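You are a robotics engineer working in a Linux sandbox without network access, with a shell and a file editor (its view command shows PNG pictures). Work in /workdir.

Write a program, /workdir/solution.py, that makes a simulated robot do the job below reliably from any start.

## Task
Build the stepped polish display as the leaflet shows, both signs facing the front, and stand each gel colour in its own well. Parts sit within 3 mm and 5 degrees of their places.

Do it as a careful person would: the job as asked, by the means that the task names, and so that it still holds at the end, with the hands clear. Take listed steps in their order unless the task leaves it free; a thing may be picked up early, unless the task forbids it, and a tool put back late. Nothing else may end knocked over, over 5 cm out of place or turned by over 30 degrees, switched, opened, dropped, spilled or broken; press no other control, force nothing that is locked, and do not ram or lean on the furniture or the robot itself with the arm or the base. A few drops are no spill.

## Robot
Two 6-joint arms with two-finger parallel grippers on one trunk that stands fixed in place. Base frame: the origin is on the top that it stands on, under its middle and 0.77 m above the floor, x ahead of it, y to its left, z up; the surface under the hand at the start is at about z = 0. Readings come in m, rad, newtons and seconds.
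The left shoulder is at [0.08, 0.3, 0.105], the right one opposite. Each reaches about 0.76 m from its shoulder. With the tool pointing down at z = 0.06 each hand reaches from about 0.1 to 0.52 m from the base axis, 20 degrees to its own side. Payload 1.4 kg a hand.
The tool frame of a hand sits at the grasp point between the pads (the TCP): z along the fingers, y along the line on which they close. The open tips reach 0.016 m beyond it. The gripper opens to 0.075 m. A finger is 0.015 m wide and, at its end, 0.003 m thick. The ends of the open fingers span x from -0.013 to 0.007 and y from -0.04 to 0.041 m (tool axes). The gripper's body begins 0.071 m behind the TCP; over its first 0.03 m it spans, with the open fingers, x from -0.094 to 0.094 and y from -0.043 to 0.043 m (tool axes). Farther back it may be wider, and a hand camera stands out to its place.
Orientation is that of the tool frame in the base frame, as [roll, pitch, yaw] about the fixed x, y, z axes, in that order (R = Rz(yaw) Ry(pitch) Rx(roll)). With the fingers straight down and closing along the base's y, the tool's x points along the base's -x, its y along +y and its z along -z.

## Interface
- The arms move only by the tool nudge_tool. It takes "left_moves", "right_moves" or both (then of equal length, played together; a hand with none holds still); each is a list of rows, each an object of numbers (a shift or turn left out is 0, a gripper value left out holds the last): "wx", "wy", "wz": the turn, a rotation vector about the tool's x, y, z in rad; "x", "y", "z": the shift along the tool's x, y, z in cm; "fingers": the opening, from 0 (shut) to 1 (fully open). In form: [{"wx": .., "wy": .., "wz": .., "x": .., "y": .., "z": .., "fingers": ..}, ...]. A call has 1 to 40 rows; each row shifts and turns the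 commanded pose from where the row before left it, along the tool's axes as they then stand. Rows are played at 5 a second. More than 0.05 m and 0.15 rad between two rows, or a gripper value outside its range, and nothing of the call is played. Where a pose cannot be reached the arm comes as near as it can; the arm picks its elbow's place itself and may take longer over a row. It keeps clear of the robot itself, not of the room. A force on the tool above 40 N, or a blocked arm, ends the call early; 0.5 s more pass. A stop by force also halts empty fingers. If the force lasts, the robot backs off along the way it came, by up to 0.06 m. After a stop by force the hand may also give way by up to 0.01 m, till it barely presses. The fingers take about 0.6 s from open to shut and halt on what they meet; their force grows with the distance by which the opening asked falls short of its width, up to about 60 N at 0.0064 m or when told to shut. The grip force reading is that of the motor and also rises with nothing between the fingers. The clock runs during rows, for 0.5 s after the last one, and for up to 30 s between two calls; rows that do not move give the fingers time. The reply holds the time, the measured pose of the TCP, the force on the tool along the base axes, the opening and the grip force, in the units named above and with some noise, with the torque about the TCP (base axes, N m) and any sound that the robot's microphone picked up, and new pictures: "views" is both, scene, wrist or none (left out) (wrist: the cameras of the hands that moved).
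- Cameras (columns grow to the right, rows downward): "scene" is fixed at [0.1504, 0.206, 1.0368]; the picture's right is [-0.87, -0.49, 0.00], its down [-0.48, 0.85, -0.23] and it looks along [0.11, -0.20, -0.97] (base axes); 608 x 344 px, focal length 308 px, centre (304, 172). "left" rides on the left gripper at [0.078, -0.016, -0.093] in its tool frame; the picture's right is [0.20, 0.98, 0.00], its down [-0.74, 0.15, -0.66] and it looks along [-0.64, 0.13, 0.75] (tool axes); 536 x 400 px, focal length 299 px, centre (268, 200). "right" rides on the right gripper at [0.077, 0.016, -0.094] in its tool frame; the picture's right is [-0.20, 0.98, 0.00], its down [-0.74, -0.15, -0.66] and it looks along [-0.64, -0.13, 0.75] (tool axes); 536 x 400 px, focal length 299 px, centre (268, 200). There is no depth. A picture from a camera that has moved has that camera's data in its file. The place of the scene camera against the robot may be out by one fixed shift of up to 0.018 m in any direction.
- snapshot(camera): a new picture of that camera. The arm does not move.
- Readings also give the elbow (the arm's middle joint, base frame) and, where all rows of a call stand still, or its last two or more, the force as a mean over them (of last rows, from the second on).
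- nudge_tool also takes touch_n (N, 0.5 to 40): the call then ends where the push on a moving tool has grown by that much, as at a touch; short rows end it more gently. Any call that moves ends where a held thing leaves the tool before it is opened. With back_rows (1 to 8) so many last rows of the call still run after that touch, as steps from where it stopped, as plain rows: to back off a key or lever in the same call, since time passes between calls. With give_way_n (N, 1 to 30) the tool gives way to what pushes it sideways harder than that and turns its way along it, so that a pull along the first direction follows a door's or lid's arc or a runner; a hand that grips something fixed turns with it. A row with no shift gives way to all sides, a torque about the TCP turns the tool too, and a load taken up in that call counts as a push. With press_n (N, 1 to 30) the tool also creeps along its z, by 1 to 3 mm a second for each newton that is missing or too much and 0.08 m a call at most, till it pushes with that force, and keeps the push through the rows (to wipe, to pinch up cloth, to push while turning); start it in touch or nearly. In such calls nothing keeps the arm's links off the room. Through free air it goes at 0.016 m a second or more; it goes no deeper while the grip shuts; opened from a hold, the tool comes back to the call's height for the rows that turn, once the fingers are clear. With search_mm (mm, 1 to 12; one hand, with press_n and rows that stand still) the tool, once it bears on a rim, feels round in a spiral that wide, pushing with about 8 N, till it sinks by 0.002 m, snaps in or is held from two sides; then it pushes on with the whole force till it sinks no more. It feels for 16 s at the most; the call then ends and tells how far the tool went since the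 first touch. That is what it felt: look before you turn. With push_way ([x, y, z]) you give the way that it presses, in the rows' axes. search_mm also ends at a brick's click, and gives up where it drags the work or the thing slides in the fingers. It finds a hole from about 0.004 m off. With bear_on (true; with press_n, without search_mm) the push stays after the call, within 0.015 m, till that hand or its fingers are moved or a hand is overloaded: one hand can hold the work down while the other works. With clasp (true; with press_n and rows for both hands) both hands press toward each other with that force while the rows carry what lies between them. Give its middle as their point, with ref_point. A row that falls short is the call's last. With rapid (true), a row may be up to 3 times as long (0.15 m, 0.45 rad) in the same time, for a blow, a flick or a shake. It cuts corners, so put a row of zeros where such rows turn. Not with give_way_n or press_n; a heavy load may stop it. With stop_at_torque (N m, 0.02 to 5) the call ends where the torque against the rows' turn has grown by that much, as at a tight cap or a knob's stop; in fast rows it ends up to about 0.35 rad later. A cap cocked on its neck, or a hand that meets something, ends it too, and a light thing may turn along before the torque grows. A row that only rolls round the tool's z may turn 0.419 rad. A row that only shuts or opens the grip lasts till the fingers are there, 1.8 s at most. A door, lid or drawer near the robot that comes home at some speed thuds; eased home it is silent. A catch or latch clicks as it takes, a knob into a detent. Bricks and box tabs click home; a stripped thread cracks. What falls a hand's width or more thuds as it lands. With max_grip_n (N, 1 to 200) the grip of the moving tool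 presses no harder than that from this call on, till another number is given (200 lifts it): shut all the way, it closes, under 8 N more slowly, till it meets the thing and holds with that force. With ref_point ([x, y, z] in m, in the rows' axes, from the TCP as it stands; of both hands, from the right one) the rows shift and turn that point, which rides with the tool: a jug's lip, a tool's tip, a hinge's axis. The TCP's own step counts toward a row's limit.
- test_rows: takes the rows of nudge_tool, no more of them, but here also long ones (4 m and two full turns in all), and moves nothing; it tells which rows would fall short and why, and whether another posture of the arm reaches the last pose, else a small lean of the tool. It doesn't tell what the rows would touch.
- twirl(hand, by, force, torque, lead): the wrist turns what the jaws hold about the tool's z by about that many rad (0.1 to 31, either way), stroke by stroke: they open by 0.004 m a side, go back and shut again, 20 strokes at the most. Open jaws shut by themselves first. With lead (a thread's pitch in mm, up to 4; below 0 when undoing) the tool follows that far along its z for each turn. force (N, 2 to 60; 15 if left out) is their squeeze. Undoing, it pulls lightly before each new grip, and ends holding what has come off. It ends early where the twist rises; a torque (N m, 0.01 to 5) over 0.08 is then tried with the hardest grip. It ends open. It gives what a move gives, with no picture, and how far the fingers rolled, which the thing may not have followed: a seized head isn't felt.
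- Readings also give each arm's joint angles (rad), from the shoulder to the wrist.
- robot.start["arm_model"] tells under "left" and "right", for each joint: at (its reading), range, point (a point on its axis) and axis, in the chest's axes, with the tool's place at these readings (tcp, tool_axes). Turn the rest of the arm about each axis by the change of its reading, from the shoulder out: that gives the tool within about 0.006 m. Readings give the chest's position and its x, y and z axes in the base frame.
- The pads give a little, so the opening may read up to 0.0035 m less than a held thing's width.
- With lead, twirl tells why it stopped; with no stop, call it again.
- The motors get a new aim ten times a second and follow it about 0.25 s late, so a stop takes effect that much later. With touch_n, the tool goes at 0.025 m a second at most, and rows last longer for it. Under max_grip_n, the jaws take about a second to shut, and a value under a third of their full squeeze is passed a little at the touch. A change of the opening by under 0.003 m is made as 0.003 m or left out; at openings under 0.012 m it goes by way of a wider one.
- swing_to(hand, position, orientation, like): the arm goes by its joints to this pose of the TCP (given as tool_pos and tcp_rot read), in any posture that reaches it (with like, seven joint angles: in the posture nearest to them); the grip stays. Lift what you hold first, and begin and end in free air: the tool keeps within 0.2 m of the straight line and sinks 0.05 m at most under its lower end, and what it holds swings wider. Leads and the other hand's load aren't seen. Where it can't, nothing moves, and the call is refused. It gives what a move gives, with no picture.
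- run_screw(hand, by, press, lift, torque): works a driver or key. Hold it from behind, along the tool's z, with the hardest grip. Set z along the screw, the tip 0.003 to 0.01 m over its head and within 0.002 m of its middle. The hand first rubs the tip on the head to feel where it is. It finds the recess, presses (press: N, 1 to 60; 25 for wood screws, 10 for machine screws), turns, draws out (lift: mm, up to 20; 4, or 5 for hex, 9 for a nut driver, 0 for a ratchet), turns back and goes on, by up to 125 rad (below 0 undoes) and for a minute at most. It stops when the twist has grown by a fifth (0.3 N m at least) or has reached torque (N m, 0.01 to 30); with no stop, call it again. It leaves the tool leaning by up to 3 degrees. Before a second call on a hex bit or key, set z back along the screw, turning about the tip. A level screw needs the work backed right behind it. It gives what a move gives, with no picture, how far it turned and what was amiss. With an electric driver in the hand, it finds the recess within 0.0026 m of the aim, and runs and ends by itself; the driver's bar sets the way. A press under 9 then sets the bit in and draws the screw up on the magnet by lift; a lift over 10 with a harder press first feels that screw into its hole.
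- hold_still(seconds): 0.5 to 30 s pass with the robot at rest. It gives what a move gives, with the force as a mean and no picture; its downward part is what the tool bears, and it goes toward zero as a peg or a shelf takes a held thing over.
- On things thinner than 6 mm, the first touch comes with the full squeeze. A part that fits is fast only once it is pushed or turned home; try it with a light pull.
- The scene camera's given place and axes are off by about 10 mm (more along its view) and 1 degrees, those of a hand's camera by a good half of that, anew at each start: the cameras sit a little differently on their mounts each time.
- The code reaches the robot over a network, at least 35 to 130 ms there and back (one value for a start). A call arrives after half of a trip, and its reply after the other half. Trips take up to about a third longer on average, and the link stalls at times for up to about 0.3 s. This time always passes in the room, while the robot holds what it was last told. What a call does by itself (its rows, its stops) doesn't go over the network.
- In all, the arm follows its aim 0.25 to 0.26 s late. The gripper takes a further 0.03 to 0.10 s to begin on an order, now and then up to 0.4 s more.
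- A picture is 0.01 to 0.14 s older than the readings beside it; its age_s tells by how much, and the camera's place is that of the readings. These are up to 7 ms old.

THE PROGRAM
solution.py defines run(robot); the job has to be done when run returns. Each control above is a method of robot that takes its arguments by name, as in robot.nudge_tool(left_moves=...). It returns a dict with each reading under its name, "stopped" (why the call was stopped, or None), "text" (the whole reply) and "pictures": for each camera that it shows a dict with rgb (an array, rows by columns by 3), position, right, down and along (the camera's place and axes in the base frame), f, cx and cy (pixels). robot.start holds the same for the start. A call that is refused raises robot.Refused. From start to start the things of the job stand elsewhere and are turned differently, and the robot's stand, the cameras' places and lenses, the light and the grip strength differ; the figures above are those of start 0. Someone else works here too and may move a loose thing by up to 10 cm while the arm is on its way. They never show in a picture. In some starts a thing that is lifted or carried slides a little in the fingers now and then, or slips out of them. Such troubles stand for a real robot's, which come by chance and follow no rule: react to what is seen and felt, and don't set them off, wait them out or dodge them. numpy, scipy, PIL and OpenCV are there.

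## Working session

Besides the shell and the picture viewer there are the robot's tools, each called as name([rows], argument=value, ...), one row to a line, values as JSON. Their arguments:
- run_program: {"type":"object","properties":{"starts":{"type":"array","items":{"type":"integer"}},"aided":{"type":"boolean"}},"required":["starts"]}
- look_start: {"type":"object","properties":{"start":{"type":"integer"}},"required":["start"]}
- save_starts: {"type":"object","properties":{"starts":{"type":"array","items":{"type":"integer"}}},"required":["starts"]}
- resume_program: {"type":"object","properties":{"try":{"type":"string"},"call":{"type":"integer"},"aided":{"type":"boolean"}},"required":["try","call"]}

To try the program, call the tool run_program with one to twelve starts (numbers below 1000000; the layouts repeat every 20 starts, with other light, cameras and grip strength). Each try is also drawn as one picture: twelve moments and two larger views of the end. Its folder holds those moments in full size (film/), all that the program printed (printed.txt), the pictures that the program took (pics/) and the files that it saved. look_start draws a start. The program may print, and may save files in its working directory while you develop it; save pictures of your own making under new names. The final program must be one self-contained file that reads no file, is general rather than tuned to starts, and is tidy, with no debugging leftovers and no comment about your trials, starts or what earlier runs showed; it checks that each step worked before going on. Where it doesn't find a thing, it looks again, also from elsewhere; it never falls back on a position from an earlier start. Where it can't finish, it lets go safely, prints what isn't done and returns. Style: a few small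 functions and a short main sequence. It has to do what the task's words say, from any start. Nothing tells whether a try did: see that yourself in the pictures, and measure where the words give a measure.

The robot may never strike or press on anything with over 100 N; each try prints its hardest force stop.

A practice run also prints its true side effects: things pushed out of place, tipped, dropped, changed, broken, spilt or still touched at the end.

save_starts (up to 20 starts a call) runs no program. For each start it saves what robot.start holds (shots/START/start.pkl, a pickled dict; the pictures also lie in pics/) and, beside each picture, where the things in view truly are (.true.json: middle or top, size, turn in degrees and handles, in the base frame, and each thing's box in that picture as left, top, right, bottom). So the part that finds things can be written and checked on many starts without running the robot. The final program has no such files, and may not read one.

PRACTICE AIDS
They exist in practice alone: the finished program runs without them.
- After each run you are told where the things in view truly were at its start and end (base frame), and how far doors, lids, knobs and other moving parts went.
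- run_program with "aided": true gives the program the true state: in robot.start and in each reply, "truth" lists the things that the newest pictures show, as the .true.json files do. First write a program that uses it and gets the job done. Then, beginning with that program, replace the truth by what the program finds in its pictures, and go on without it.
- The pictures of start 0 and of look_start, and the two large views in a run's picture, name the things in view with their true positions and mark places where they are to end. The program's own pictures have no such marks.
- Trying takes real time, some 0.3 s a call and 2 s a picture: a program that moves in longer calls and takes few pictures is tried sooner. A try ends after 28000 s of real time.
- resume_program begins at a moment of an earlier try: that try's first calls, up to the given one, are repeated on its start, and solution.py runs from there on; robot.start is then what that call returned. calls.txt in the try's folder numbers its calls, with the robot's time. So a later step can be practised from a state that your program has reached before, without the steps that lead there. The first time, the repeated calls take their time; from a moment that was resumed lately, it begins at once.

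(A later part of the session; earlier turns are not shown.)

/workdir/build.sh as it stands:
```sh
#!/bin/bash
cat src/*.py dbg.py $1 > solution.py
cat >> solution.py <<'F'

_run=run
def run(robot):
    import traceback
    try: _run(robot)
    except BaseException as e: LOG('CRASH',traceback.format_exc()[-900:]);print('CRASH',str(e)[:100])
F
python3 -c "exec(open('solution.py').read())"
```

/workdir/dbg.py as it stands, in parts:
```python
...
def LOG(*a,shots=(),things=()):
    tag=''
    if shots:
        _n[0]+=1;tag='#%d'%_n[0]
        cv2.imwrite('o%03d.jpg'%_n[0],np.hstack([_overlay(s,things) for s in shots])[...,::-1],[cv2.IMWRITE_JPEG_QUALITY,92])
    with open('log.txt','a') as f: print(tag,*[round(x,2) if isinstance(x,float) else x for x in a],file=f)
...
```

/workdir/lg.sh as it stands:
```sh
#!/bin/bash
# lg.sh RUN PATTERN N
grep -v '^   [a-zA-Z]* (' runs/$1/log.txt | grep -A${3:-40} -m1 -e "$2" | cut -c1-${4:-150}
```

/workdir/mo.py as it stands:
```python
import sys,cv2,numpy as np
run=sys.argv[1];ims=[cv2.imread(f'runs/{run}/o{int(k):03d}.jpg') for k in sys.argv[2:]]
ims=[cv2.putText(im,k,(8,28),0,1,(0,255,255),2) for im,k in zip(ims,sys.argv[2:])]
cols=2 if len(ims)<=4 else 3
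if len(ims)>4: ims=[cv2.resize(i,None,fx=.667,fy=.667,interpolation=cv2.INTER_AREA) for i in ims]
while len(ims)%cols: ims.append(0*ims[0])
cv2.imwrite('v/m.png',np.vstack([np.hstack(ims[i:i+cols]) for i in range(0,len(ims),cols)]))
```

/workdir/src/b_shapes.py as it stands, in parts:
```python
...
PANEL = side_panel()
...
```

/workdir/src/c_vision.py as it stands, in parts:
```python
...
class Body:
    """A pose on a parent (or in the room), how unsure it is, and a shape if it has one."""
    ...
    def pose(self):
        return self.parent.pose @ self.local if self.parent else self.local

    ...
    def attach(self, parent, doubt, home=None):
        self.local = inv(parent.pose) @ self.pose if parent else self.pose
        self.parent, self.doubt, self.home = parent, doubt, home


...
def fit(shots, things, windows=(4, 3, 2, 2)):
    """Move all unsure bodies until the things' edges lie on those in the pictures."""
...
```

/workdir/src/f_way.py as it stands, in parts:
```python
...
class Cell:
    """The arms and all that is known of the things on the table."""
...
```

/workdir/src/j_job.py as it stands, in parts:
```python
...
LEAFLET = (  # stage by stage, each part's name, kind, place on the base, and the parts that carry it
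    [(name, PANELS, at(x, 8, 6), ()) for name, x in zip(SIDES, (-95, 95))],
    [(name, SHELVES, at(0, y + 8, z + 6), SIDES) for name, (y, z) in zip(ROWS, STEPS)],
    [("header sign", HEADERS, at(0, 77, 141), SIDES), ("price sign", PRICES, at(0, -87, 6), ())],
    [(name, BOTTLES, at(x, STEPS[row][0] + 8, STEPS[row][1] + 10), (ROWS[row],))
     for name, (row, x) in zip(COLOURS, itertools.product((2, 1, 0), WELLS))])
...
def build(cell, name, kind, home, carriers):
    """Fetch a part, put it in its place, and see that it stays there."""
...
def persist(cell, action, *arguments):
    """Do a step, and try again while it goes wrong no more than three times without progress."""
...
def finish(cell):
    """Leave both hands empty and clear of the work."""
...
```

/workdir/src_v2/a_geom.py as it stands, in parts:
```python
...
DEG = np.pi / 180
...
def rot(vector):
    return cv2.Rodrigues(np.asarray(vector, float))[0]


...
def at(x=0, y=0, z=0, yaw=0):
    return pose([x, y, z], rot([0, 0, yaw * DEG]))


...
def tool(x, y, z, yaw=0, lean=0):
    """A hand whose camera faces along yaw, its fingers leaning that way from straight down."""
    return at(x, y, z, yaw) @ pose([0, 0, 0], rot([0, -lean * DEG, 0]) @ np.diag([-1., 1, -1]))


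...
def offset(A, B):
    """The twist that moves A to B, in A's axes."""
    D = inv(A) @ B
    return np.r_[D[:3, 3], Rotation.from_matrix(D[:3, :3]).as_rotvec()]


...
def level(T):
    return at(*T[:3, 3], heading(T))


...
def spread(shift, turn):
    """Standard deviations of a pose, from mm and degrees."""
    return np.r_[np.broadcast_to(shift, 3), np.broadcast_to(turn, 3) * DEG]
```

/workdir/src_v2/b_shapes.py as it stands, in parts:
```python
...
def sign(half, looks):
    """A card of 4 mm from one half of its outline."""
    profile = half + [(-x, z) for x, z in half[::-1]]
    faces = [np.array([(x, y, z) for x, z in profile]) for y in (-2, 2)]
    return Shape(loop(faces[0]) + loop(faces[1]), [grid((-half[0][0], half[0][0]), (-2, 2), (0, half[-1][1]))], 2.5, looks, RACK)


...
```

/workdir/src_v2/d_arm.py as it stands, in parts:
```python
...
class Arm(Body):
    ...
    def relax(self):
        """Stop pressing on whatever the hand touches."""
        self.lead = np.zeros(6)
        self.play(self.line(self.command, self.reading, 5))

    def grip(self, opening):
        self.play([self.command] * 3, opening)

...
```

View /workdir/v/m.png

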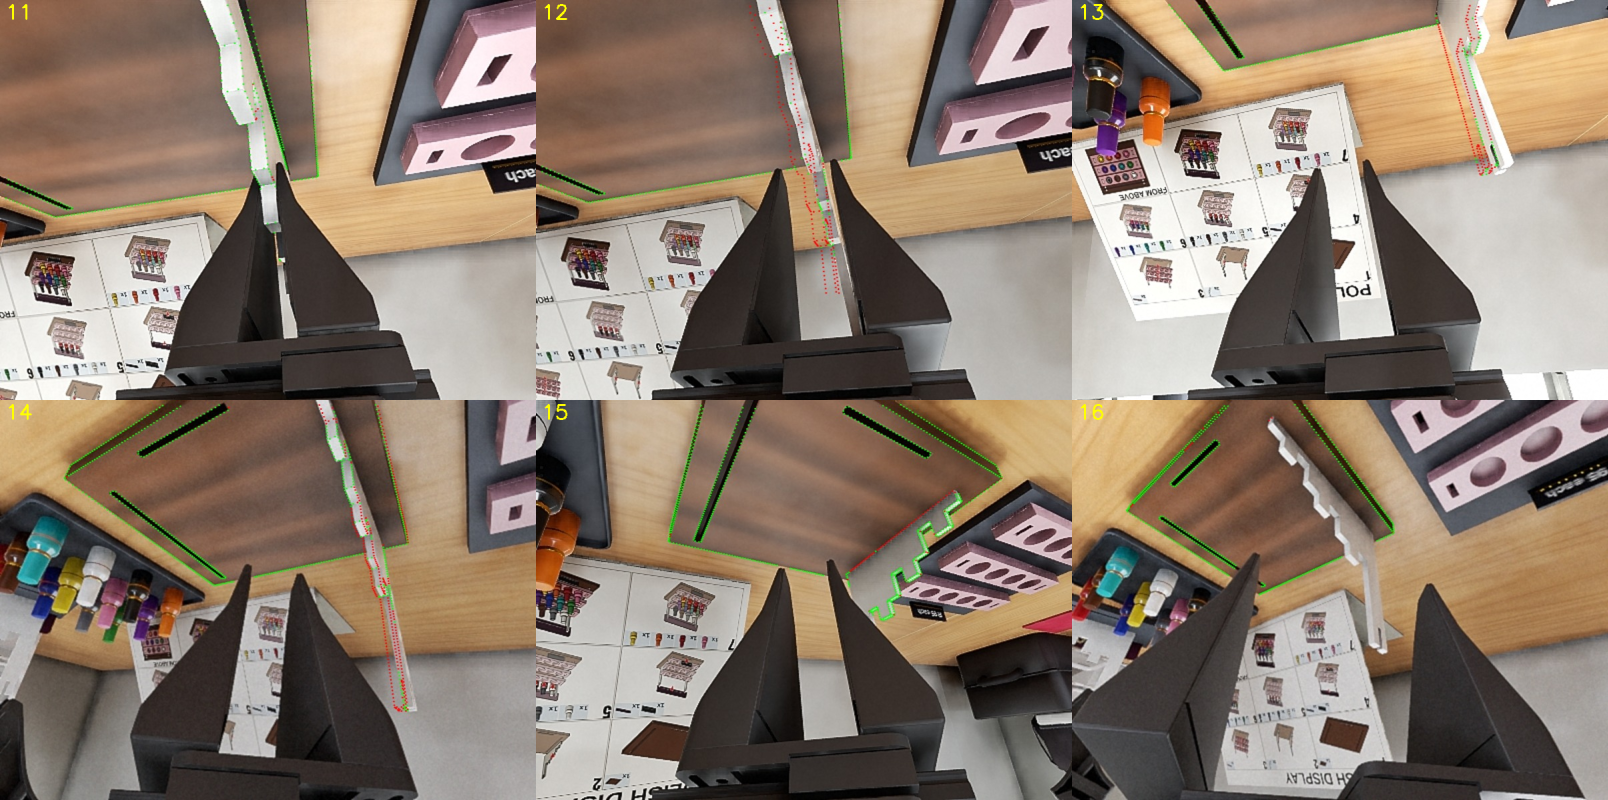

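```bash
cd /workdir; for r in runs/029* runs/030* runs/031_start[234]; do echo == $r; grep -B2 -E 'sits .* side panel' $r/log.txt | grep -E 'push|sits' | head -8| cut -c1-120; done 2>/dev/null | head -90
```

```text
== runs/029_start0
== runs/029_start1
== runs/029_start2
== runs/029_start3
== runs/029_start4
== runs/029_start5
== runs/030_start2
== runs/031_start2
   push [-1.76 -0.28  1.25] [-0.75 -0.27  0.45] [0.4 0.1 3.1]
   sits left side panel 0.85 184 0.05  
   push [-1.26  0.09  1.73] [-0.19  0.1   0.61] [-0.6 -0.9  3.3]
   sits right side panel 0.24 221 0.31  
   sits right side panel 0.71 219 1.81  
   sits left side panel 0.94 294 0.04  
   sits right side panel 0.73 227 1.85  
== runs/031_start3
   push [-1.22  0.94  0.55] [-0.23  0.94  0.45] [1.1 0.2 1.6]
   sits left side panel 0.94 265 0.1  
   push [-1.41  2.34 -0.27] [-0.56  2.34 -0.26] [-1.  -0.2  0.9]
   sits right side panel 0.93 267 0.09  
   sits left side panel 0.97 232 0.07  
   sits right side panel 0.96 300 0.11  
== runs/031_start4
   push [-1.12  0.93  0.74] [-0.11  0.93  1.15] [-0.6  1.3  1.5]
   sits left side panel 0.93 245 0.03  
   push [-0.57  4.58  0.31] [0.56 4.58 0.05] [0.2 0.3 0.8]
   sits right side panel 0.88 244 0.28  
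   sits left side panel 0.95 293 0.13  
   sits right side panel 0.73 225 0.09  
```

```bash
cd /workdir; grep -v '^   [a-zA-Z]* (' runs/031_start4/log.txt | grep -n -E 'FAILED|=====' | cut -c1-100; grep -v '^   [a-zA-Z]* (' runs/031_start2/log.txt | grep -B6 -A22 'FAILED' | cut -c1-170
```

```text
8: ===== left side panel
23: ===== right side panel
49: ===== front shelf
63: ===== middle shelf
77: ===== back shelf
99: ===== header sign
138: ===== price sign
161: ===== white
177: ===== grey
192: ===== brown
206: ===== black
221: ===== green
237: ===== teal
251: ===== blue
265: ===== purple
294: FAILED complete it did not go in
305: ===== purple
328: FAILED complete it did not go in
339: ===== purple
348: ===== pink
363: ===== red
377: ===== orange
391: ===== yellow
 chose left -3.0 (182.3 109.6 150.0 y139.7 t155.0)
#56 view [0.79, 0.92, 1.0, 0.97, 0.97, 0.97, 0.99, 0.9]
   sits price sign 0.9 139 0.06 3.04 
 ===== white
 chose right -4.09 (245.8 -157.7 64.1 y-150.0 t145.0)
#57 reach (243.6 -158.0 4.3 y30.0 t0.0) 0.59 123
 FAILED complete it is not where it was
#58 locate (254.7 32.9 0.0 y-90.6 t0.0) 0.86 184
#59 found 
#60 found
 ===== white
 chose right -4.06 (245.9 -157.2 64.1 y-135.0 t145.0)
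#61 reach (247.2 -155.0 4.0 y45.0 t0.0) 0.67 131
#62 reach (247.4 -155.4 4.1 y45.0 t0.0) 0.71 192
 take 17.0 [-0.57  0.35 -0.5   0.26  0.04 -0.11]
#63 held 0.76 161 [-1.25  0.02 -0.02 -0.    0.73 -0.  ]
 colour white [(0.12, 'pink'), (0.27, 'white'), (0.7, 'grey')]
 chose right -1.49 (298.1 95.6 139.9 y179.4 t145.7)
#64 align [-6.5  -0.23 31.24 -0.14  0.14  0.12] [0.0, 0.82, 0.75, 0.0, 0.0, 0.96, 0.92, 0.0, 0.77]
#65 align [-1.08 -1.   19.02 -0.28 -0.38 -0.  ] [0.0, 0.83, 0.64, 0.0, 0.25, 0.91, 0.94, 0.0, 0.78]
     peck [ 0.67 -0.43 -4.32] [0. 0.] [1.2 2.  0.7]
   push [0.99 0.75 2.58] [0.99 0.86 2.45] [-0.4 -0.8  0.1]
   push [1.18 0.83 2.27] [1.18 0.99 2.15] [-0.1  0.5  1.1]
   push [1.5  1.06 2.35] [1.5  1.17 2.12] [-0.9 -0.6  0.9]
   push [1.28 1.87 1.99] [1.29 1.89 1.67] [-0.8 -3.5  0.3]
#66 free
   sits white 0.53 156 0.63  [(0.01, 'white'), (0.38, 'pink')]
 chose left -3.0 (237.6 31.6 205.0 y179.2 t145.0)
#67 view [0.0, 0.95, 0.71, 0.0, 1.0, 0.96, 0.81, 0.0, 0.76]
```

```bash
cd /workdir; cat > ex13.py <<'E'

def _lean(cell,arm,part,tag):
    shot=cell.shot(arm)
    b=Body(inv(cell.base.pose)@part.pose,spread((.5,.5,.5),(.3,4,.3)),PANEL,cell.base)
    shot.blockers=[t for t in shot.blockers if t is not part]
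    best=None
    for l in (0,-3,3,-5.5,5.5):
        b.local=inv(cell.base.pose)@level(part.pose)@pose([0,0,0],rot([0,l*DEG,0]))
        fit([shot],[cell.base,b],(6,4,3,2,2))
        if best is None or b.support>best[0]: best=b.support,b.local
    b.local=best[1]
    LOG('LEAN',tag,best[0],offset(at(np.sign(b.local[0,3])*95,8,6),b.local)/spread(1,1),'hand',offset(cell.base.pose@at(np.sign(b.local[0,3])*95,8,6),arm.pose@inv(tool(0,-11,48,90,30)))/spread(1,1),arm.lead/DEG,shots=[shot],things=[cell.base,b])
CELL=[]
def let_go(arm, opening, doubt):
    part=arm.load;cell=CELL[0]
    if part.shape is PANEL: _lean(cell,arm,part,'pushed')
    arm.relax()
    if part.shape is PANEL: _lean(cell,arm,part,'relaxed')
    arm.load.attach(None, doubt)
    arm.load = None
    arm.grip(opening)
    if part.shape is PANEL: _lean(cell,arm,part,'opened')
def confirm(cell,steps,*shots):
    arm=[a for a in cell.arms if a.camera is shots[0].camera][0]
    _lean(cell,arm,cell.built[steps[0][0]],'risen')
def run(robot):
    cell = Cell(robot);CELL.append(cell)
    persist(cell, survey)
    for arm in cell.arms[::-1]:
        persist(cell, take_stock, arm)
    persist(cell, turn_base)
    for step in LEAFLET[0]: build(cell,*step)
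    finish(cell)
E
./build.sh ex13.py
```

```text
(no output)
```

run_program(starts=[1,2,5,6])

```text
start 1: the program ran to its end; ended at 314 s after 205 calls; force stops 0; side effects: none; picture: runs/032_start1/film.png
truly, at the start (base frame, m): display base middle [0.22, -0.035, 0.008], turned 84.0 degrees; header sign middle [0.239, -0.575, 0.029], turned -165.0 degrees; price sign middle [0.38, 0.257, 0.022], turned -89.0 degrees; bottle shelf middle [0.175, 0.255, 0.02], turned -88.0 degrees; bottle shelf middle [0.248, 0.253, 0.02], turned -90.0 degrees; bottle shelf middle [0.321, 0.252, 0.02], turned -88.0 degrees; side panel middle [0.233, -0.524, 0.087], turned -75.0 degrees; side panel middle [0.22, -0.476, 0.087], turned -75.0 degrees; pink gel polish middle [0.307, -0.307, 0.04], turned -88.0 degrees; red gel polish middle [0.193, -0.37, 0.04], turned -88.0 degrees; orange gel polish middle [0.363, -0.247, 0.04], turned -88.0 degrees; yellow gel polish middle [0.249, -0.31, 0.04], turned -88.0 degrees; green gel polish middle [0.36, -0.375, 0.04], turned -15.0 degrees; teal gel polish middle [0.189, -0.254, 0.04], turned -88.0 degrees; blue gel polish middle [0.251, -0.368, 0.04], turned -88.0 degrees; purple gel polish middle [0.365, -0.305, 0.04], turned -88.0 degrees
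truly, at the end (base frame, m): display base middle [0.251, -0.04, 0.008], turned -90.0 degrees; header sign middle [0.239, -0.575, 0.029], turned -165.0 degrees; price sign middle [0.38, 0.257, 0.022], turned -89.0 degrees; bottle shelf middle [0.175, 0.255, 0.02], turned -88.0 degrees; bottle shelf middle [0.248, 0.253, 0.02], turned -90.0 degrees; bottle shelf middle [0.321, 0.252, 0.02], turned -88.0 degrees; side panel middle [0.259, -0.135, 0.089], turned -90.0 degrees; side panel middle [0.26, 0.056, 0.089], turned -90.0 degrees; pink gel polish middle [0.307, -0.307, 0.04], turned -88.0 degrees; red gel polish middle [0.193, -0.37, 0.04], turned -88.0 degrees; orange gel polish middle [0.363, -0.247, 0.04], turned -88.0 degrees; yellow gel polish middle [0.249, -0.31, 0.04], turned -88.0 degrees; green gel polish middle [0.36, -0.375, 0.04], turned -15.0 degrees; teal gel polish middle [0.189, -0.254, 0.04], turned -88.0 degrees; blue gel polish middle [0.251, -0.368, 0.04], turned -88.0 degrees; purple gel polish middle [0.365, -0.305, 0.04], turned -88.0 degrees

start 2: the program ran to its end; ended at 271 s after 175 calls; force stops 0; side effects: none; picture: runs/032_start2/film.png
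truly, at the start (base frame, m): display base middle [0.289, 0.034, 0.008], turned -88.0 degrees; header sign middle [0.237, -0.473, 0.029], turned 179.0 degrees; price sign middle [0.379, 0.34, 0.022], turned -94.0 degrees; bottle shelf middle [0.175, 0.358, 0.02], turned -93.0 degrees; bottle shelf middle [0.248, 0.35, 0.02], turned -95.0 degrees; bottle shelf middle [0.32, 0.341, 0.02], turned -94.0 degrees; side panel middle [0.245, -0.423, 0.087], turned -91.0 degrees; side panel middle [0.246, -0.373, 0.087], turned -91.0 degrees; pink gel polish middle [0.304, -0.214, 0.04], turned -90.0 degrees; red gel polish middle [0.188, -0.272, 0.04], turned -90.0 degrees; orange gel polish middle [0.377, -0.16, 0.04], turned 147.0 degrees; yellow gel polish middle [0.246, -0.214, 0.04], turned -90.0 degrees; green gel polish middle [0.362, -0.272, 0.04], turned -90.0 degrees; teal gel polish middle [0.188, -0.156, 0.04], turned -90.0 degrees; blue gel polish middle [0.246, -0.272, 0.04], turned -90.0 degrees; purple gel polish middle [0.362, -0.214, 0.04], turned -90.0 degrees
truly, at the end (base frame, m): display base middle [0.254, 0.035, 0.008], turned -91.0 degrees; header sign middle [0.236, -0.473, 0.029], turned 179.0 degrees; price sign middle [0.379, 0.34, 0.022], turned -94.0 degrees; bottle shelf middle [0.175, 0.358, 0.02], turned -93.0 degrees; bottle shelf middle [0.248, 0.35, 0.02], turned -95.0 degrees; bottle shelf middle [0.32, 0.341, 0.02], turned -94.0 degrees; side panel middle [0.264, 0.13, 0.089], turned -91.0 degrees; side panel middle [0.262, -0.06, 0.089], turned -91.0 degrees; pink gel polish middle [0.304, -0.214, 0.04], turned -90.0 degrees; red gel polish middle [0.188, -0.272, 0.04], turned -90.0 degrees; orange gel polish middle [0.377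, -0.16, 0.04], turned 147.0 degrees; yellow gel polish middle [0.246, -0.214, 0.04], turned -90.0 degrees; green gel polish middle [0.362, -0.272, 0.04], turned -90.0 degrees; teal gel polish middle [0.188, -0.156, 0.04], turned -90.0 degrees; blue gel polish middle [0.246, -0.272, 0.04], turned -90.0 degrees; purple gel polish middle [0.362, -0.214, 0.04], turned -90.0 degrees

start 5: the program ran to its end; ended at 266 s after 182 calls; force stops 0; side effects: none; picture: runs/032_start5/film.png
truly, at the start (base frame, m): display base middle [0.358, 0.002, 0.008], turned -93.0 degrees; header sign middle [0.31, -0.511, 0.029], turned 179.0 degrees; price sign middle [0.435, 0.281, 0.022], turned -90.0 degrees; bottle shelf middle [0.222, 0.32, 0.02], turned 97.0 degrees; bottle shelf middle [0.303, 0.281, 0.02], turned -91.0 degrees; bottle shelf middle [0.376, 0.278, 0.02], turned -90.0 degrees; side panel middle [0.319, -0.461, 0.087], turned -91.0 degrees; side panel middle [0.321, -0.411, 0.087], turned -91.0 degrees; pink gel polish middle [0.354, -0.264, 0.04], turned -90.0 degrees; red gel polish middle [0.238, -0.322, 0.04], turned -90.0 degrees; orange gel polish middle [0.412, -0.206, 0.04], turned -90.0 degrees; yellow gel polish middle [0.296, -0.264, 0.04], turned -90.0 degrees; green gel polish middle [0.412, -0.322, 0.04], turned -90.0 degrees; teal gel polish middle [0.238, -0.206, 0.04], turned -90.0 degrees; blue gel polish middle [0.296, -0.322, 0.04], turned -90.0 degrees; purple gel polish middle [0.412, -0.264, 0.04], turned -90.0 degrees
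truly, at the end (base frame, m): display base middle [0.254, -0.01, 0.008], turned -90.0 degrees; header sign middle [0.31, -0.511, 0.029], turned 179.0 degrees; price sign middle [0.435, 0.281, 0.022], turned -90.0 degrees; bottle shelf middle [0.222, 0.32, 0.02], turned 97.0 degrees; bottle shelf middle [0.303, 0.281, 0.02], turned -91.0 degrees; bottle shelf middle [0.376, 0.278, 0.02], turned -90.0 degrees; side panel middle [0.262, 0.085, 0.089], turned -89.0 degrees; side panel middle [0.263, -0.105, 0.089], turned -90.0 degrees; pink gel polish middle [0.354, -0.264, 0.04], turned -90.0 degrees; red gel polish middle [0.238, -0.322, 0.04], turned -90.0 degrees; orange gel polish middle [0.412, -0.206, 0.04], turned -90.0 degrees; yellow gel polish middle [0.296, -0.264, 0.04], turned -90.0 degrees; green gel polish middle [0.412, -0.322, 0.04], turned -90.0 degrees; teal gel polish middle [0.238, -0.206, 0.04], turned -90.0 degrees; blue gel polish middle [0.296, -0.322, 0.04], turned -90.0 degrees; purple gel polish middle [0.412, -0.264, 0.04], turned -90.0 degrees

start 6: the program ran to its end; ended at 406 s after 264 calls; force stops 0; side effects: none; picture: runs/032_start6/film.png
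truly, at the start (base frame, m): display base middle [0.219, 0.047, 0.008], turned -70.0 degrees; header sign middle [0.268, -0.481, 0.029], turned -166.0 degrees; price sign middle [0.381, 0.356, 0.022], turned -86.0 degrees; bottle shelf middle [0.176, 0.345, 0.02], turned -85.0 degrees; bottle shelf middle [0.249, 0.347, 0.02], turned -87.0 degrees; bottle shelf middle [0.322, 0.349, 0.02], turned -86.0 degrees; side panel middle [0.264, -0.43, 0.087], turned -76.0 degrees; side panel middle [0.252, -0.382, 0.087], turned -76.0 degrees; pink gel polish middle [0.304, -0.214, 0.04], turned -90.0 degrees; red gel polish middle [0.188, -0.272, 0.04], turned -90.0 degrees; orange gel polish middle [0.362, -0.156, 0.04], turned -90.0 degrees; yellow gel polish middle [0.246, -0.214, 0.04], turned -90.0 degrees; green gel polish middle [0.354, -0.27, 0.04], turned -86.0 degrees; teal gel polish middle [0.188, -0.156, 0.04], turned -90.0 degrees; blue gel polish middle [0.246, -0.272, 0.04], turned -90.0 degrees; purple gel polish middle [0.347, -0.207, 0.04], turned 171.0 degrees
truly, at the end (base frame, m): display base middle [0.257, 0.033, 0.008], turned -90.0 degrees; header sign middle [0.268, -0.481, 0.029], turned -166.0 degrees; price sign middle [0.381, 0.356, 0.022], turned -86.0 degrees; bottle shelf middle [0.176, 0.345, 0.02], turned -85.0 degrees; bottle shelf middle [0.249, 0.347, 0.02], turned -87.0 degrees; bottle shelf middle [0.322, 0.349, 0.02], turned -86.0 degrees; side panel middle [0.266, -0.069, 0.088], turned -90.0 degrees; side panel middle [0.266, 0.128, 0.089], turned -90.0 degrees; pink gel polish middle [0.304, -0.214, 0.04], turned -90.0 degrees; red gel polish middle [0.188, -0.272, 0.04], turned -90.0 degrees; orange gel polish middle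 [0.362, -0.156, 0.04], turned -90.0 degrees; yellow gel polish middle [0.246, -0.214, 0.04], turned -90.0 degrees; green gel polish middle [0.354, -0.27, 0.04], turned -86.0 degrees; teal gel polish middle [0.188, -0.156, 0.04], turned -90.0 degrees; blue gel polish middle [0.246, -0.272, 0.04], turned -90.0 degrees; purple gel polish middle [0.347, -0.207, 0.04], turned 171.0 degrees
```

```bash
cd /workdir; for s in 1 2 5 6; do echo == $s; grep -E 'LEAN|FAILED|push' runs/032_start$s/log.txt | cut -c1-200; done
```

```text
== 1
   push [-1.36  1.04  1.08] [-0.68  1.04  0.88] [-0.8  0.   0.8]
#12 LEAN pushed 0.96 [-0.32  0.4   1.   -0.06  0.3   0.35] hand [-0.07  1.11  0.63 -0.37  0.09  0.1 ] [-0.09 -0.15 -0.15 -0.05  0.28 -0.08]
#13 LEAN relaxed 0.96 [-0.17  0.64  1.5  -0.06  0.2   0.28] hand [-0.16  0.93  0.83 -0.43  0.18  0.06] [0. 0. 0. 0. 0. 0.]
#14 LEAN opened 0.96 [-0.08  0.97  1.48 -0.11  0.34  0.22] hand [-0.11  0.4   1.55 -0.4   0.41  0.01] [0. 0. 0. 0. 0. 0.]
#16 LEAN risen 0.94 [-0.22  0.21  0.19  0.05  0.02  0.07] hand [-0.76  0.57 26.27 -0.05 -0.31 -0.13] [0. 0. 0. 0. 0. 0.]
   push [-1.2   1.9  -0.37] [0.24 1.9  0.63] [ 0.  -0.3  0.9]
#22 LEAN pushed 0.89 [ 0.27  1.44 -0.   -0.03  0.42  0.64] hand [ 1.13  3.57 -1.93  0.18 -0.21  0.25] [-0.16  0.06 -0.49 -0.07  0.14 -0.17]
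#23 LEAN relaxed 0.94 [ 0.99  2.48 -0.53  0.03 -0.17  0.28] hand [ 1.03  3.33 -1.94  0.13 -0.15  0.19] [0. 0. 0. 0. 0. 0.]
#24 LEAN opened 0.84 [ 0.72  2.97 -1.2   0.18  0.21  0.22] hand [ 0.88  5.41 -2.22 -0.28 -0.27  0.02] [0. 0. 0. 0. 0. 0.]
#26 LEAN risen 0.92 [ 0.19  0.18 -0.33 -0.05  0.12  0.25] hand [ 0.59  1.46 24.48  0.12 -0.26  0.3 ] [0. 0. 0. 0. 0. 0.]
== 2
   push [-1.02  0.72  0.46] [-1.2   0.72  0.35] [-1.2  1.6  1.7]
#10 LEAN pushed 0.83 [-0.55  0.29  0.24  0.01  0.4  -0.05] hand [-0.33  1.21 -0.54  0.23  0.07 -0.43] [-0.21  0.17 -0.5   0.06  0.08  0.03]
#11 LEAN relaxed 0.82 [-0.61  0.26  0.42  0.04  0.36  0.04] hand [-0.33  1.32 -0.62  0.26  0.06 -0.42] [0. 0. 0. 0. 0. 0.]
#12 LEAN opened 0.9 [-0.34  1.22 -0.01  0.09  0.2  -0.04] hand [ 1.07  1.04 -2.26  0.31 -0.07 -0.45] [0. 0. 0. 0. 0. 0.]
#14 LEAN risen 0.88 [-0.28  0.24 -0.13 -0.03  0.07 -0.01] hand [ 2.56  0.11 23.26  0.47 -0.3  -0.49] [0. 0. 0. 0. 0. 0.]
   push [-0.72  0.46  1.49] [0.45 0.47 1.5 ] [-1.6  0.   2.4]
   push [-0.63  0.54  1.39] [0.3  0.55 0.82] [-2.  -1.3  3. ]
#20 LEAN pushed 0.75 [ 0.5  -0.29  0.26  0.07 -0.02  0.16] hand [ 1.01 47.7  13.98 15.58 -0.36 -0.19] [-0.28  0.09 -0.44 -0.31  0.27 -0.03]
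#21 LEAN relaxed 0.8 [ 0.59  0.99 -0.78  0.07  0.2  -0.08] hand [ 1.14 50.16 13.35 15.4  -0.2  -0.32] [0. 0. 0. 0. 0. 0.]
#22 LEAN opened 0.76 [ 1.08  4.58 -1.31  0.22  0.11 -0.19] hand [ 1.79 50.13 12.38 15.27 -0.24 -0.35] [0. 0. 0. 0. 0. 0.]
#24 LEAN risen 0.81 [ 0.09  0.12 -0.01  0.03  0.08 -0.04] hand [ 2.66 48.67 36.78 15.38 -0.68 -0.46] [0. 0. 0. 0. 0. 0.]
== 5
   push [-0.5   1.71  1.82] [0.08 1.71 0.96] [-0.4 -0.5  2.2]
   push [-0.41  1.69  1.91] [0.11 1.69 0.41] [0.5 1.  2.2]
   push [-0.37  1.89  1.68] [0.09 1.9  0.16] [ 0.  -0.6  1.1]
#10 LEAN pushed 0.9 [-0.4   0.76  0.25  0.07  0.9   0.41] hand [-0.03  3.86  0.96  3.29  0.75  0.1 ] [ 0.12 -0.35 -0.   -0.25  0.45  0.07]
#11 LEAN relaxed 0.92 [0.06 1.99 1.62 0.02 0.81 0.46] hand [0.06 4.29 1.09 3.09 0.76 0.06] [0. 0. 0. 0. 0. 0.]
#12 LEAN opened 0.88 [ 0.21  2.29  1.28 -0.06  0.29  0.4 ] hand [ 1.11  3.66 -0.86  3.28  0.69 -0.01] [0. 0. 0. 0. 0. 0.]
#14 LEAN risen 0.91 [0.04 0.22 0.13 0.07 0.07 0.2 ] hand [ 2.64  2.09 23.22  3.91  0.28 -0.09] [0. 0. 0. 0. 0. 0.]
   push [-0.34  1.96 -0.56] [0.1  1.97 0.45] [-0.8  0.2  2.9]
#20 LEAN pushed 0.87 [ 1.23  2.57 -0.86  0.06  0.29  0.07] hand [ 1.24  3.78 -0.04  0.48  0.07 -0.19] [-0.22 -0.04 -0.15 -0.28 -0.15  0.03]
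#21 LEAN relaxed 0.87 [ 1.22  3.03 -0.89  0.05  0.31  0.07] hand [ 1.27  4.26 -0.16  0.45  0.07 -0.2 ] [0. 0. 0. 0. 0. 0.]
#22 LEAN opened 0.8 [ 1.14  3.12 -1.61  0.2   0.27  0.03] hand [ 1.36  6.24 -0.29  0.04 -0.02 -0.39] [0. 0. 0. 0. 0. 0.]
#24 LEAN risen 0.89 [ 0.45  0.14 -0.22  0.02  0.12  0.01] hand [ 1.97  4.71 26.06  0.69 -0.03 -0.09] [0. 0. 0. 0. 0. 0.]
== 6
   push [-0.34  1.13  1.54] [0.57 1.13 1.48] [-0.4  0.2  2.2]
   push [-0.25  1.33  1.45] [0.5  1.33 1.38] [-0.2 -0.3  2.8]
#10 LEAN pushed 0.92 [-0.09  0.97  0.65  0.03  0.23  0.25] hand [-0.04  1.62 -0.84 -0.18  0.1  -0.04] [-0.24  0.33 -0.86  0.26 -0.09 -0.08]
#11 LEAN relaxed 0.91 [-0.24  0.73  0.68  0.07  0.49  0.28] hand [-0.03  1.36 -0.67 -0.16  0.23 -0.04] [0. 0. 0. 0. 0. 0.]
#12 LEAN opened 0.92 [0.03 1.37 0.57 0.07 0.16 0.28] hand [ 1.48  0.47 -2.82 -0.31  0.09 -0.02] [0. 0. 0. 0. 0. 0.]
#14 LEAN risen 0.87 [ 0.01  0.24  0.03 -0.    0.06  0.22] hand [ 2.59 -0.33 21.84 -0.14 -0.13 -0.07] [0. 0. 0. 0. 0. 0.]
   push [0.37 9.39 6.64] [-0.22  9.41  4.03] [-0.6 -0.4  2.7]
   push [0.17 9.44 6.26] [0.09 9.46 3.71] [-3.9 -1.5  6.5]
   push [-0.06 10.17  6.19] [ 0.22 10.2   3.44] [-3.7 -2.2  6.2]
   push [-0.94 11.44  6.19] [ 0.7  11.5   2.77] [-3.7 -1.7  7.2]
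   push [-0.42  0.    0.91] [-0.02  0.01  1.76] [ 0.2 -0.4  0.7]
   push [-0.38  0.09  0.51] [0.14 0.1  1.19] [-1.  -1.   2.8]
#24 LEAN pushed 0.83 [ 0.28 -0.3  -0.13 -0.07  0.6   0.45] hand [ 0.66 11.95 20.87 11.91  0.33  0.57] [-0.87 -0.04 -0.62  0.06 -0.66 -0.48]
#25 LEAN relaxed 0.84 [ 0.38 -0.3  -1.62  0.18  0.44  0.5 ] hand [ 0.81 14.94 19.72 12.07  0.07  0.23] [0. 0. 0. 0. 0. 0.]
#26 LEAN opened 0.87 [ 0.64  3.21 -1.49  0.34  5.31  0.07] hand [ 0.54 14.36 19.74 11.92  0.12  0.17] [0. 0. 0. 0. 0. 0.]
#28 LEAN risen 0.87 [ 0.1   0.06 -0.85 -0.08  5.29 -0.11] hand [-0.13 10.99 43.98 12.37 -0.55  0.34] [0. 0. 0. 0. 0. 0.]
```

```bash
cd /workdir; ./lg.sh 032_start6 '===== right' 60 130 | grep -v LEAN; echo; ./lg.sh 031_start4 '===== purple' 84 150
```

```text
 ===== right side panel
 chose right -5.66 (255.7 -434.5 52.0 y-166.3 t150.0)
#15 reach (264.6 -431.9 4.0 y-76.0 t0.2) 0.9 252
#16 reach (264.4 -432.8 4.0 y-76.1 t0.2) 0.9 246
 take 5.6 [-0.05 -0.01  0.91 -0.39 -0.21 -0.3 ]
#17 held 0.45 148 [ 0.55 -6.7   9.1   2.38 -0.39  0.  ]
 chose right -2.81 (245.1 -61.7 62.6 y-179.9 t147.6)
#18 align [ 1.   -5.64 21.19 -1.8  -0.34  0.74] [0.99, 0.0, 0.52]
#19 align [ 1.23 -4.86 18.21 -3.94 -0.24  0.18] [1.0, 0.0, 0.55]
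     peck [-1.58 -2.33  2.07] [ 0.01 -3.  ] [1.1 0.3 2.7]
     peck [-0.77 -2.42  1.8 ] [-0.27 -3.09] [1.1 1.3 3.3]
     peck [-0.9  -2.25  1.48] [ 0.6  -2.98] [-0.7 -1.1  2.5]
     peck [-0.93 -2.18  1.56] [-0.57 -2.87] [0.7 0.8 1.7]
     peck [-1.14 -2.91  1.69] [ 0.16 -3.25] [0.1 0.2 2.2]
     peck [-0.45 -2.49  1.44] [ 0.52 -2.76] [0.8 0.3 2. ]
     peck [-0.56 -3.44  0.8 ] [-0.98 -3.08] [ 0.4 -0.3  2.4]
     peck [-0.11 -3.93  1.43] [ 1.   -3.15] [-0.2  0.1  2.4]
     peck [-0.26 -3.05  0.31] [-0.4  -2.67] [-0.5  0.9  2.1]
     peck [-0.81 -3.89  0.18] [-0.47 -3.35] [0.4 0.1 2.1]
     peck [-0.09 -2.84  0.06] [ 1.21 -2.83] [0.5 0.7 2.7]
     peck [-0.57 -3.74 -0.51] [-1.32 -2.88] [-0.3  0.1  2.4]
     peck [-1.3  -3.62 -0.54] [ 0.74 -3.37] [-0.2 -0.1  3. ]
     peck [-0.25 -2.44 -0.81] [ 0.34 -2.55] [0.2 1.2 2.9]
     peck [-0.69 -3.22 -0.94] [-1.27 -3.28] [-0.2  0.4  2.1]
     peck [ 0.02 -2.44 -0.76] [ 1.63 -3.06] [0.6 1.1 3.1]
     peck [-0.52 -2.69 -1.15] [-1.07 -2.62] [ 1.  -1.   1.6]
     peck [-0.24 -2.77 -1.25] [-0.06 -3.52] [0.2 1.1 3.1]
     peck [-0.23 -2.98 -1.17] [ 1.27 -2.62] [0.3 0.4 2.2]
     peck [ 0.   -3.17 -1.59] [-1.82 -3.03] [0.1 0.8 2.5]
     peck [-1.08  3.6   1.92] [-0.02  3.33] [-0.4 -0.1  3.9]
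     peck [-2.28  8.29  0.87] [-0.31  3.33] [ 1.  -1.2  2.5]
     peck [-1.57  7.85  0.43] [0.57 3.33] [ 1.5 -1.2  2.2]
     peck [-1.33  8.09  0.31] [-0.6   3.32] [0.2 0.5 3.3]
     peck [-1.53  8.04  0.32] [0.12 3.33] [1.4 0.  2.4]
     peck [-0.92  8.21  0.49] [0.48 3.33] [0.7 0.1 2.3]
     peck [-2.19  8.07  0.13] [-1.02  3.32] [ 1.2 -0.2  3.1]
     peck [-0.73  8.11  0.44] [0.96 3.33] [1.7 0.6 3.3]
     peck [-1.85  8.16  0.18] [-0.43  3.33] [1.  0.5 3.1]
     peck [-1.93  8.57 -0.22] [-0.5   3.32] [0.8 1.  3.3]
     peck [-0.87  8.73  0.11] [1.18 3.33] [0.5 0.1 3.5]
     peck [-2.41  8.82 -0.09] [-1.35  3.32] [0.7 0.2 2.3]
     peck [-1.13  8.76 -0.38] [0.71 3.33] [0.5 0.7 4.7]
     peck [-1.51  8.74 -0.53] [0.3  3.33] [1.  1.5 3.5]
     peck [-2.51  8.84 -0.13] [-1.31  3.32] [0.3 0.1 2.5]
     peck [-0.75  8.56  0.23] [1.59 3.33] [0.6 0.2 3.7]
     peck [-2.05  8.38  0.13] [-1.11  3.32] [1.  0.9 3.2]
     peck [-1.31  8.42 -0.03] [-0.09  3.33] [ 0.9 -0.4  2.2]
     peck [-0.79  8.31  0.09] [1.23 3.33] [ 0.4 -0.2  1.6]
     peck [-2.62  8.63  0.15] [-1.85  3.32] [1.4 0.7 3.5]
#20 align [ 2.7  -8.02 23.92 -4.77 -0.62  0.33] [0.97, 0.0, 0.53]
#21 align [ 0.35 -4.56 18.59 -3.13 -0.28  0.02] [0.98, 0.0, 0.53]
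     peck [-3.26  1.19  2.32] [ 0.03 -3.  ] [-0.2  0.8  1.7]
     peck [ 0.52 -2.84 -0.53] [-0.37 -3.14] [-0.1  1.2  1.7]
     peck [ 0.87 -2.97 -0.68] [ 0.87 -2.97] [0.  0.6 1.3]
     peck [ 0.23 -2.99 -0.91] [-0.8  -2.82] [-0.3 -0.1  1.8]
     peck [ 0.1  -3.91 -1.3 ] [ 0.24 -3.35] [-0.1 -0.6  1.2]
     peck [ 1.05 -2.8  -1.  ] [ 0.75 -2.65] [-0.1 -0.4  1.2]
     peck [-0.5  -3.28 -1.51] [-1.39 -3.13] [ 1.3 -0.6  1.9]
     peck [-0.86  5.03  1.05] [-0.56  3.22] [-1.   0.1  2.9]
     peck [-1.4   7.8  -2.55] [-0.97  3.22] [ 0.3 -0.1 -0.3]
   push [0.37 9.39 6.64] [-0.22  9.41  4.03] [-0.6 -0.4  2.7]

 ===== purple
 chose right -5.54 (411.9 -265.2 63.7 y180.0 t152.0)
#98 reach (413.8 -265.7 3.7 y0.0 t0.0) 0.85 150
#99 reach (414.2 -265.0 3.7 y0.0 t0.0) 0.86 155
 take 17.4 [ 1.02 -0.8   0.07 -0.1  -0.14 -0.03]
#100 held 0.79 157 [-1.26 -0.05  7.24 -0.06  1.33  0.03]
 colour purple [(0.03, 'purple'), (0.47, 'blue'), (0.86, 'grey')]
 chose right -2.89 (251.4 -63.2 121.9 y-165.6 t153.3)
#101 align [-2.17 -2.34 20.6  -0.43  0.29 -0.19] [0.0, 0.96, 0.85, 0.0, 0.99, 0.97, 1.0, 0.0, 0.74, 0.76, 0.82, 0.88, 0.72, 0.7, 0.71, 0.71]
#102 align [-0.01 -3.19 16.15 -0.58  0.52 -0.4 ] [0.0, 0.93, 0.86, 0.0, 0.94, 0.97, 0.96, 0.0, 0.73, 0.76, 0.86, 0.88, 0.74, 0.66, 0.73, 0.69]
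     peck [-2.07  0.2  -5.03] [0. 0.] [1.4 1.1 0.1]
   push [-1.59  0.65  4.81] [-1.58  0.6   4.34] [-0.6  0.3  3.6]
   push [-1.15  0.6   4.84] [-1.14  0.56  4.21] [-0.5  0.   4.9]
   push [0.88 0.69 4.68] [0.89 0.59 3.76] [-0.8 -1.7  4.5]
   push [3.92 1.75 4.75] [3.94 1.6  3.69] [-0.9 -0.5  5.3]
#103 align [-7.57  1.88 30.13 -0.23  0.19  0.43] [0.0, 0.97, 0.84, 0.0, 0.87, 0.97, 0.98, 0.0, 0.62, 0.77, 0.89, 0.85, 0.7, 0.67, 0.73, 0.81]
#104 align [-3.21  1.78 18.84 -0.09  0.07  0.48] [0.0, 0.7, 0.86, 0.0, 0.94, 0.97, 0.99, 0.0, 0.71, 0.76, 0.85, 0.8, 0.56, 0.62, 0.82, 0.8]
     peck [-0.14 -0.8  -2.41] [0. 0.] [ 0.1  0.5 -0.1]
   push [ 0.27 -0.23  2.39] [ 0.27 -0.2   2.21] [ 0.5 -0.2  1.5]
   push [ 0.81 -0.33  2.35] [ 0.82 -0.31  2.11] [-0.4  0.   3.2]
   push [1.97 0.65 2.49] [1.97 0.63 2.03] [-0.8 -1.1  4. ]
   push [2.8  0.88 2.54] [2.81 0.78 1.97] [-0.3 -2.2  3.8]
#105 align [-4.54 -0.61 33.78 -0.33 -0.53 -0.33] [0.05, 0.46, 0.85, 0.0, 0.87, 0.92, 0.96, 0.0, 0.72, 0.76, 0.86, 0.85, 0.6, 0.72, 0.61, 0.8]
#106 align [-2.55  1.52 19.79 -0.18 -0.4   0.14] [0.0, 0.44, 0.86, 0.0, 0.92, 0.93, 0.96, 0.0, 0.67, 0.78, 0.83, 0.82, 0.72, 0.7, 0.73, 0.81]
     peck [ 0.27 -0.49 -2.08] [0. 0.] [-0.7 -0.1  0.3]
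   push [ 1.63 -0.28  3.08] [ 1.63 -0.34  3.01] [ 0.  -0.3  2.9]
   push [ 2.22 -0.17  2.95] [ 2.22 -0.29  2.82] [-1.5 -0.2  4.9]
   push [ 2.86 -0.13  3.05] [ 2.87 -0.37  2.74] [-0.3 -0.4  5.4]
   push [3.02 0.05 2.96] [ 3.02 -0.4   2.58] [-1.7 -1.5  5.5]
 FAILED complete it did not go in
#107 locate (253.9 0.2 0.0 y-90.6 t0.0) 0.71 221
#108 locate (254.0 0.1 0.0 y-90.6 t0.0) 0.77 223
#109 locate (249.6 -0.2 0.0 y89.5 t0.0) 0.63 237
#110 locate (275.2 -6.9 0.0 y171.3 t0.0) 0.29 254
#111 locate (254.2 1.1 0.0 y-90.4 t0.0) 0.8 16
#112 locate (465.7 12.9 0.0 y-0.6 t0.0) 0.22 214
#113 locate (469.2 18.3 0.0 y178.2 t0.0) 0.24 248
#114 locate (154.9 0.9 0.0 y89.8 t0.0) 0.23 65
#115 locate (254.2 0.0 0.0 y-90.4 t0.0) 0.97 214
#116 found
 ===== purple
 chose right -2.91 (253.1 -62.2 132.4 y-165.6 t152.4)
#117 align [-6.53 -3.28 29.44 -0.49  0.28  0.3 ] [0.0, 0.89, 0.93, 0.0, 0.88, 0.93, 0.98, 0.0, 0.7, 0.76, 0.85, 0.84, 0.62, 0.72, 0.75, 0.79]
#118 align [-1.55 -2.98 16.75 -0.36  0.14 -0.52] [0.0, 0.96, 0.84, 0.0, 1.0, 0.96, 1.0, 0.0, 0.73, 0.73, 0.87, 0.77, 0.37, 0.65, 0.73, 0.8]
     peck [ 1.15 -0.15 -2.36] [0. 0.] [-0.3  0.5  0.4]
   push [1.16 1.07 2.44] [1.16 0.99 2.37] [-0.7 -0.5  5.2]
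   push [1.69 0.71 2.57] [1.69 0.55 2.41] [-0.6 -0.8  3.2]
   push [1.86 0.48 2.71] [1.87 0.19 2.34] [-0.8 -1.6  4.9]
   push [1.87 1.12 2.65] [1.87 0.59 2.23] [-2.5 -1.9  4.9]
#119 align [-5.02  2.   30.78  0.13  0.08  0.61] [0.0, 0.93, 0.73, 0.0, 0.91, 0.97, 0.97, 0.0, 0.7, 0.75, 0.85, 0.78, 0.82, 0.69, 0.77, 0.82]
#120 align [-3.25  2.03 18.77 -0.06  0.21  0.25] [0.0, 0.67, 0.78, 0.0, 0.94, 0.96, 0.99, 0.0, 0.68, 0.77, 0.83, 0.82, 0.58, 0.69, 0.75, 0.82]
     peck [-0.05  0.48 -4.19] [0. 0.] [ 0.7 -2.1 -0.8]
   push [ 1.49 -0.09  2.92] [ 1.49 -0.03  2.64] [-0.2 -0.3  2.3]
   push [ 1.79 -0.04  2.81] [ 1.79 -0.11  2.57] [-1.1  0.3  3.8]
   push [1.71 0.82 2.92] [1.71 0.57 2.49] [-2.1 -2.4  3.9]
   push [2.12 0.89 2.98] [2.12 0.44 2.51] [-2.2 -1.5  5.4]
#121 align [-3.65 -0.58 31.09  0.16  0.39 -0.01] [0.0, 0.94, 0.87, 0.0, 0.79, 0.93, 0.98, 0.0, 0.72, 0.78, 0.84, 0.81, 0.77, 0.71, 0.67, 0.85]
#122 align [-2.02  0.38 17.45 -0.06  0.34  0.04] [0.0, 0.96, 0.84, 0.0, 0.95, 0.97, 0.98, 0.0, 0.72, 0.75, 0.86, 0.8, 0.75, 0.67, 0.64, 0.84]
     peck [-0.28 -0.64 -3.21] [0. 0.] [ 1.1  0.2 -0.9]
   push [1.62 0.22 2.89] [1.62 0.17 2.63] [ 0.5 -0.4  1.2]
   push [ 2.23 -0.08  2.78] [ 2.23 -0.15  2.52] [-0.1 -0.2  3.5]
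   push [2.52 0.23 2.85] [2.52 0.02 2.48] [-0.8 -1.   4.3]
   push [2.77 0.23 2.79] [ 2.77 -0.17  2.27] [-0.9 -1.4  4.5]
 FAILED complete it did not go in
#123 locate (254.3 0.5 0.0 y-90.6 t0.0) 0.66 220
#124 locate (254.3 0.3 0.0 y-90.6 t0.0) 0.69 223
#125 locate (248.2 0.8 0.0 y89.5 t0.0) 0.61 234
#126 locate (292.1 0.3 0.0 y-92.6 t0.0) 0.27 289
#127 locate (254.8 1.0 0.0 y-90.4 t0.0) 0.7 15
#128 locate (453.8 -1.8 0.0 y-172.0 t0.0) 0.17 330
#129 locate (454.5 9.8 0.0 y-1.2 t0.0) 0.3 208
#130 locate (464.2 26.6 0.0 y-5.1 t0.0) 0.3 227
#131 locate (254.4 1.0 0.0 y-90.4 t0.0) 0.92 212
#132 found
 ===== purple
 chose right -2.91 (253.0 -61.2 132.5 y-165.8 t151.5)
#133 align [-8.33 -3.47 27.55 -0.65  3.64  0.24] [0.0, 1.0, 0.86, 0.0, 0.92, 0.93, 0.98, 0.0, 0.73, 0.82, 0.77, 0.9, 0.7, 0.69, 0.74, 0.8]
#134 align [-2.23 -3.98 14.92 -0.57  1.11  0.17] [0.0, 0.56, 0.89, 0.0, 0.85, 0.97, 1.0, 0.0, 0.76, 0.76, 0.83, 0.9, 0.36, 0.42, 0.71, 0.79]
     peck [ 1.32 -0.85 -1.93] [0. 0.] [ 1.   1.3 -0.2]
   push [ 1.98 -0.02  1.57] [1.99 0.06 1.31] [-0.3 -0.1  1.7]
   push [1.99 0.37 1.52] [1.99 0.4  1.2 ] [ 0.3 -0.4  3.5]
#135 free
   sits purple 0.79 136 0.87  [(0.03, 'purple'), (0.47, 'blue')]
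 ===== pink
 chose right -5.6 (353.5 -265.0 63.5 y180.0 t152.0)
```

```bash
cd /workdir; python3 mo.py 031_start4 100 102 104 134; cp v/m.png v/m1.png; python3 mo.py 032_start6 17 19 21 26
```

```text
(no output)
```

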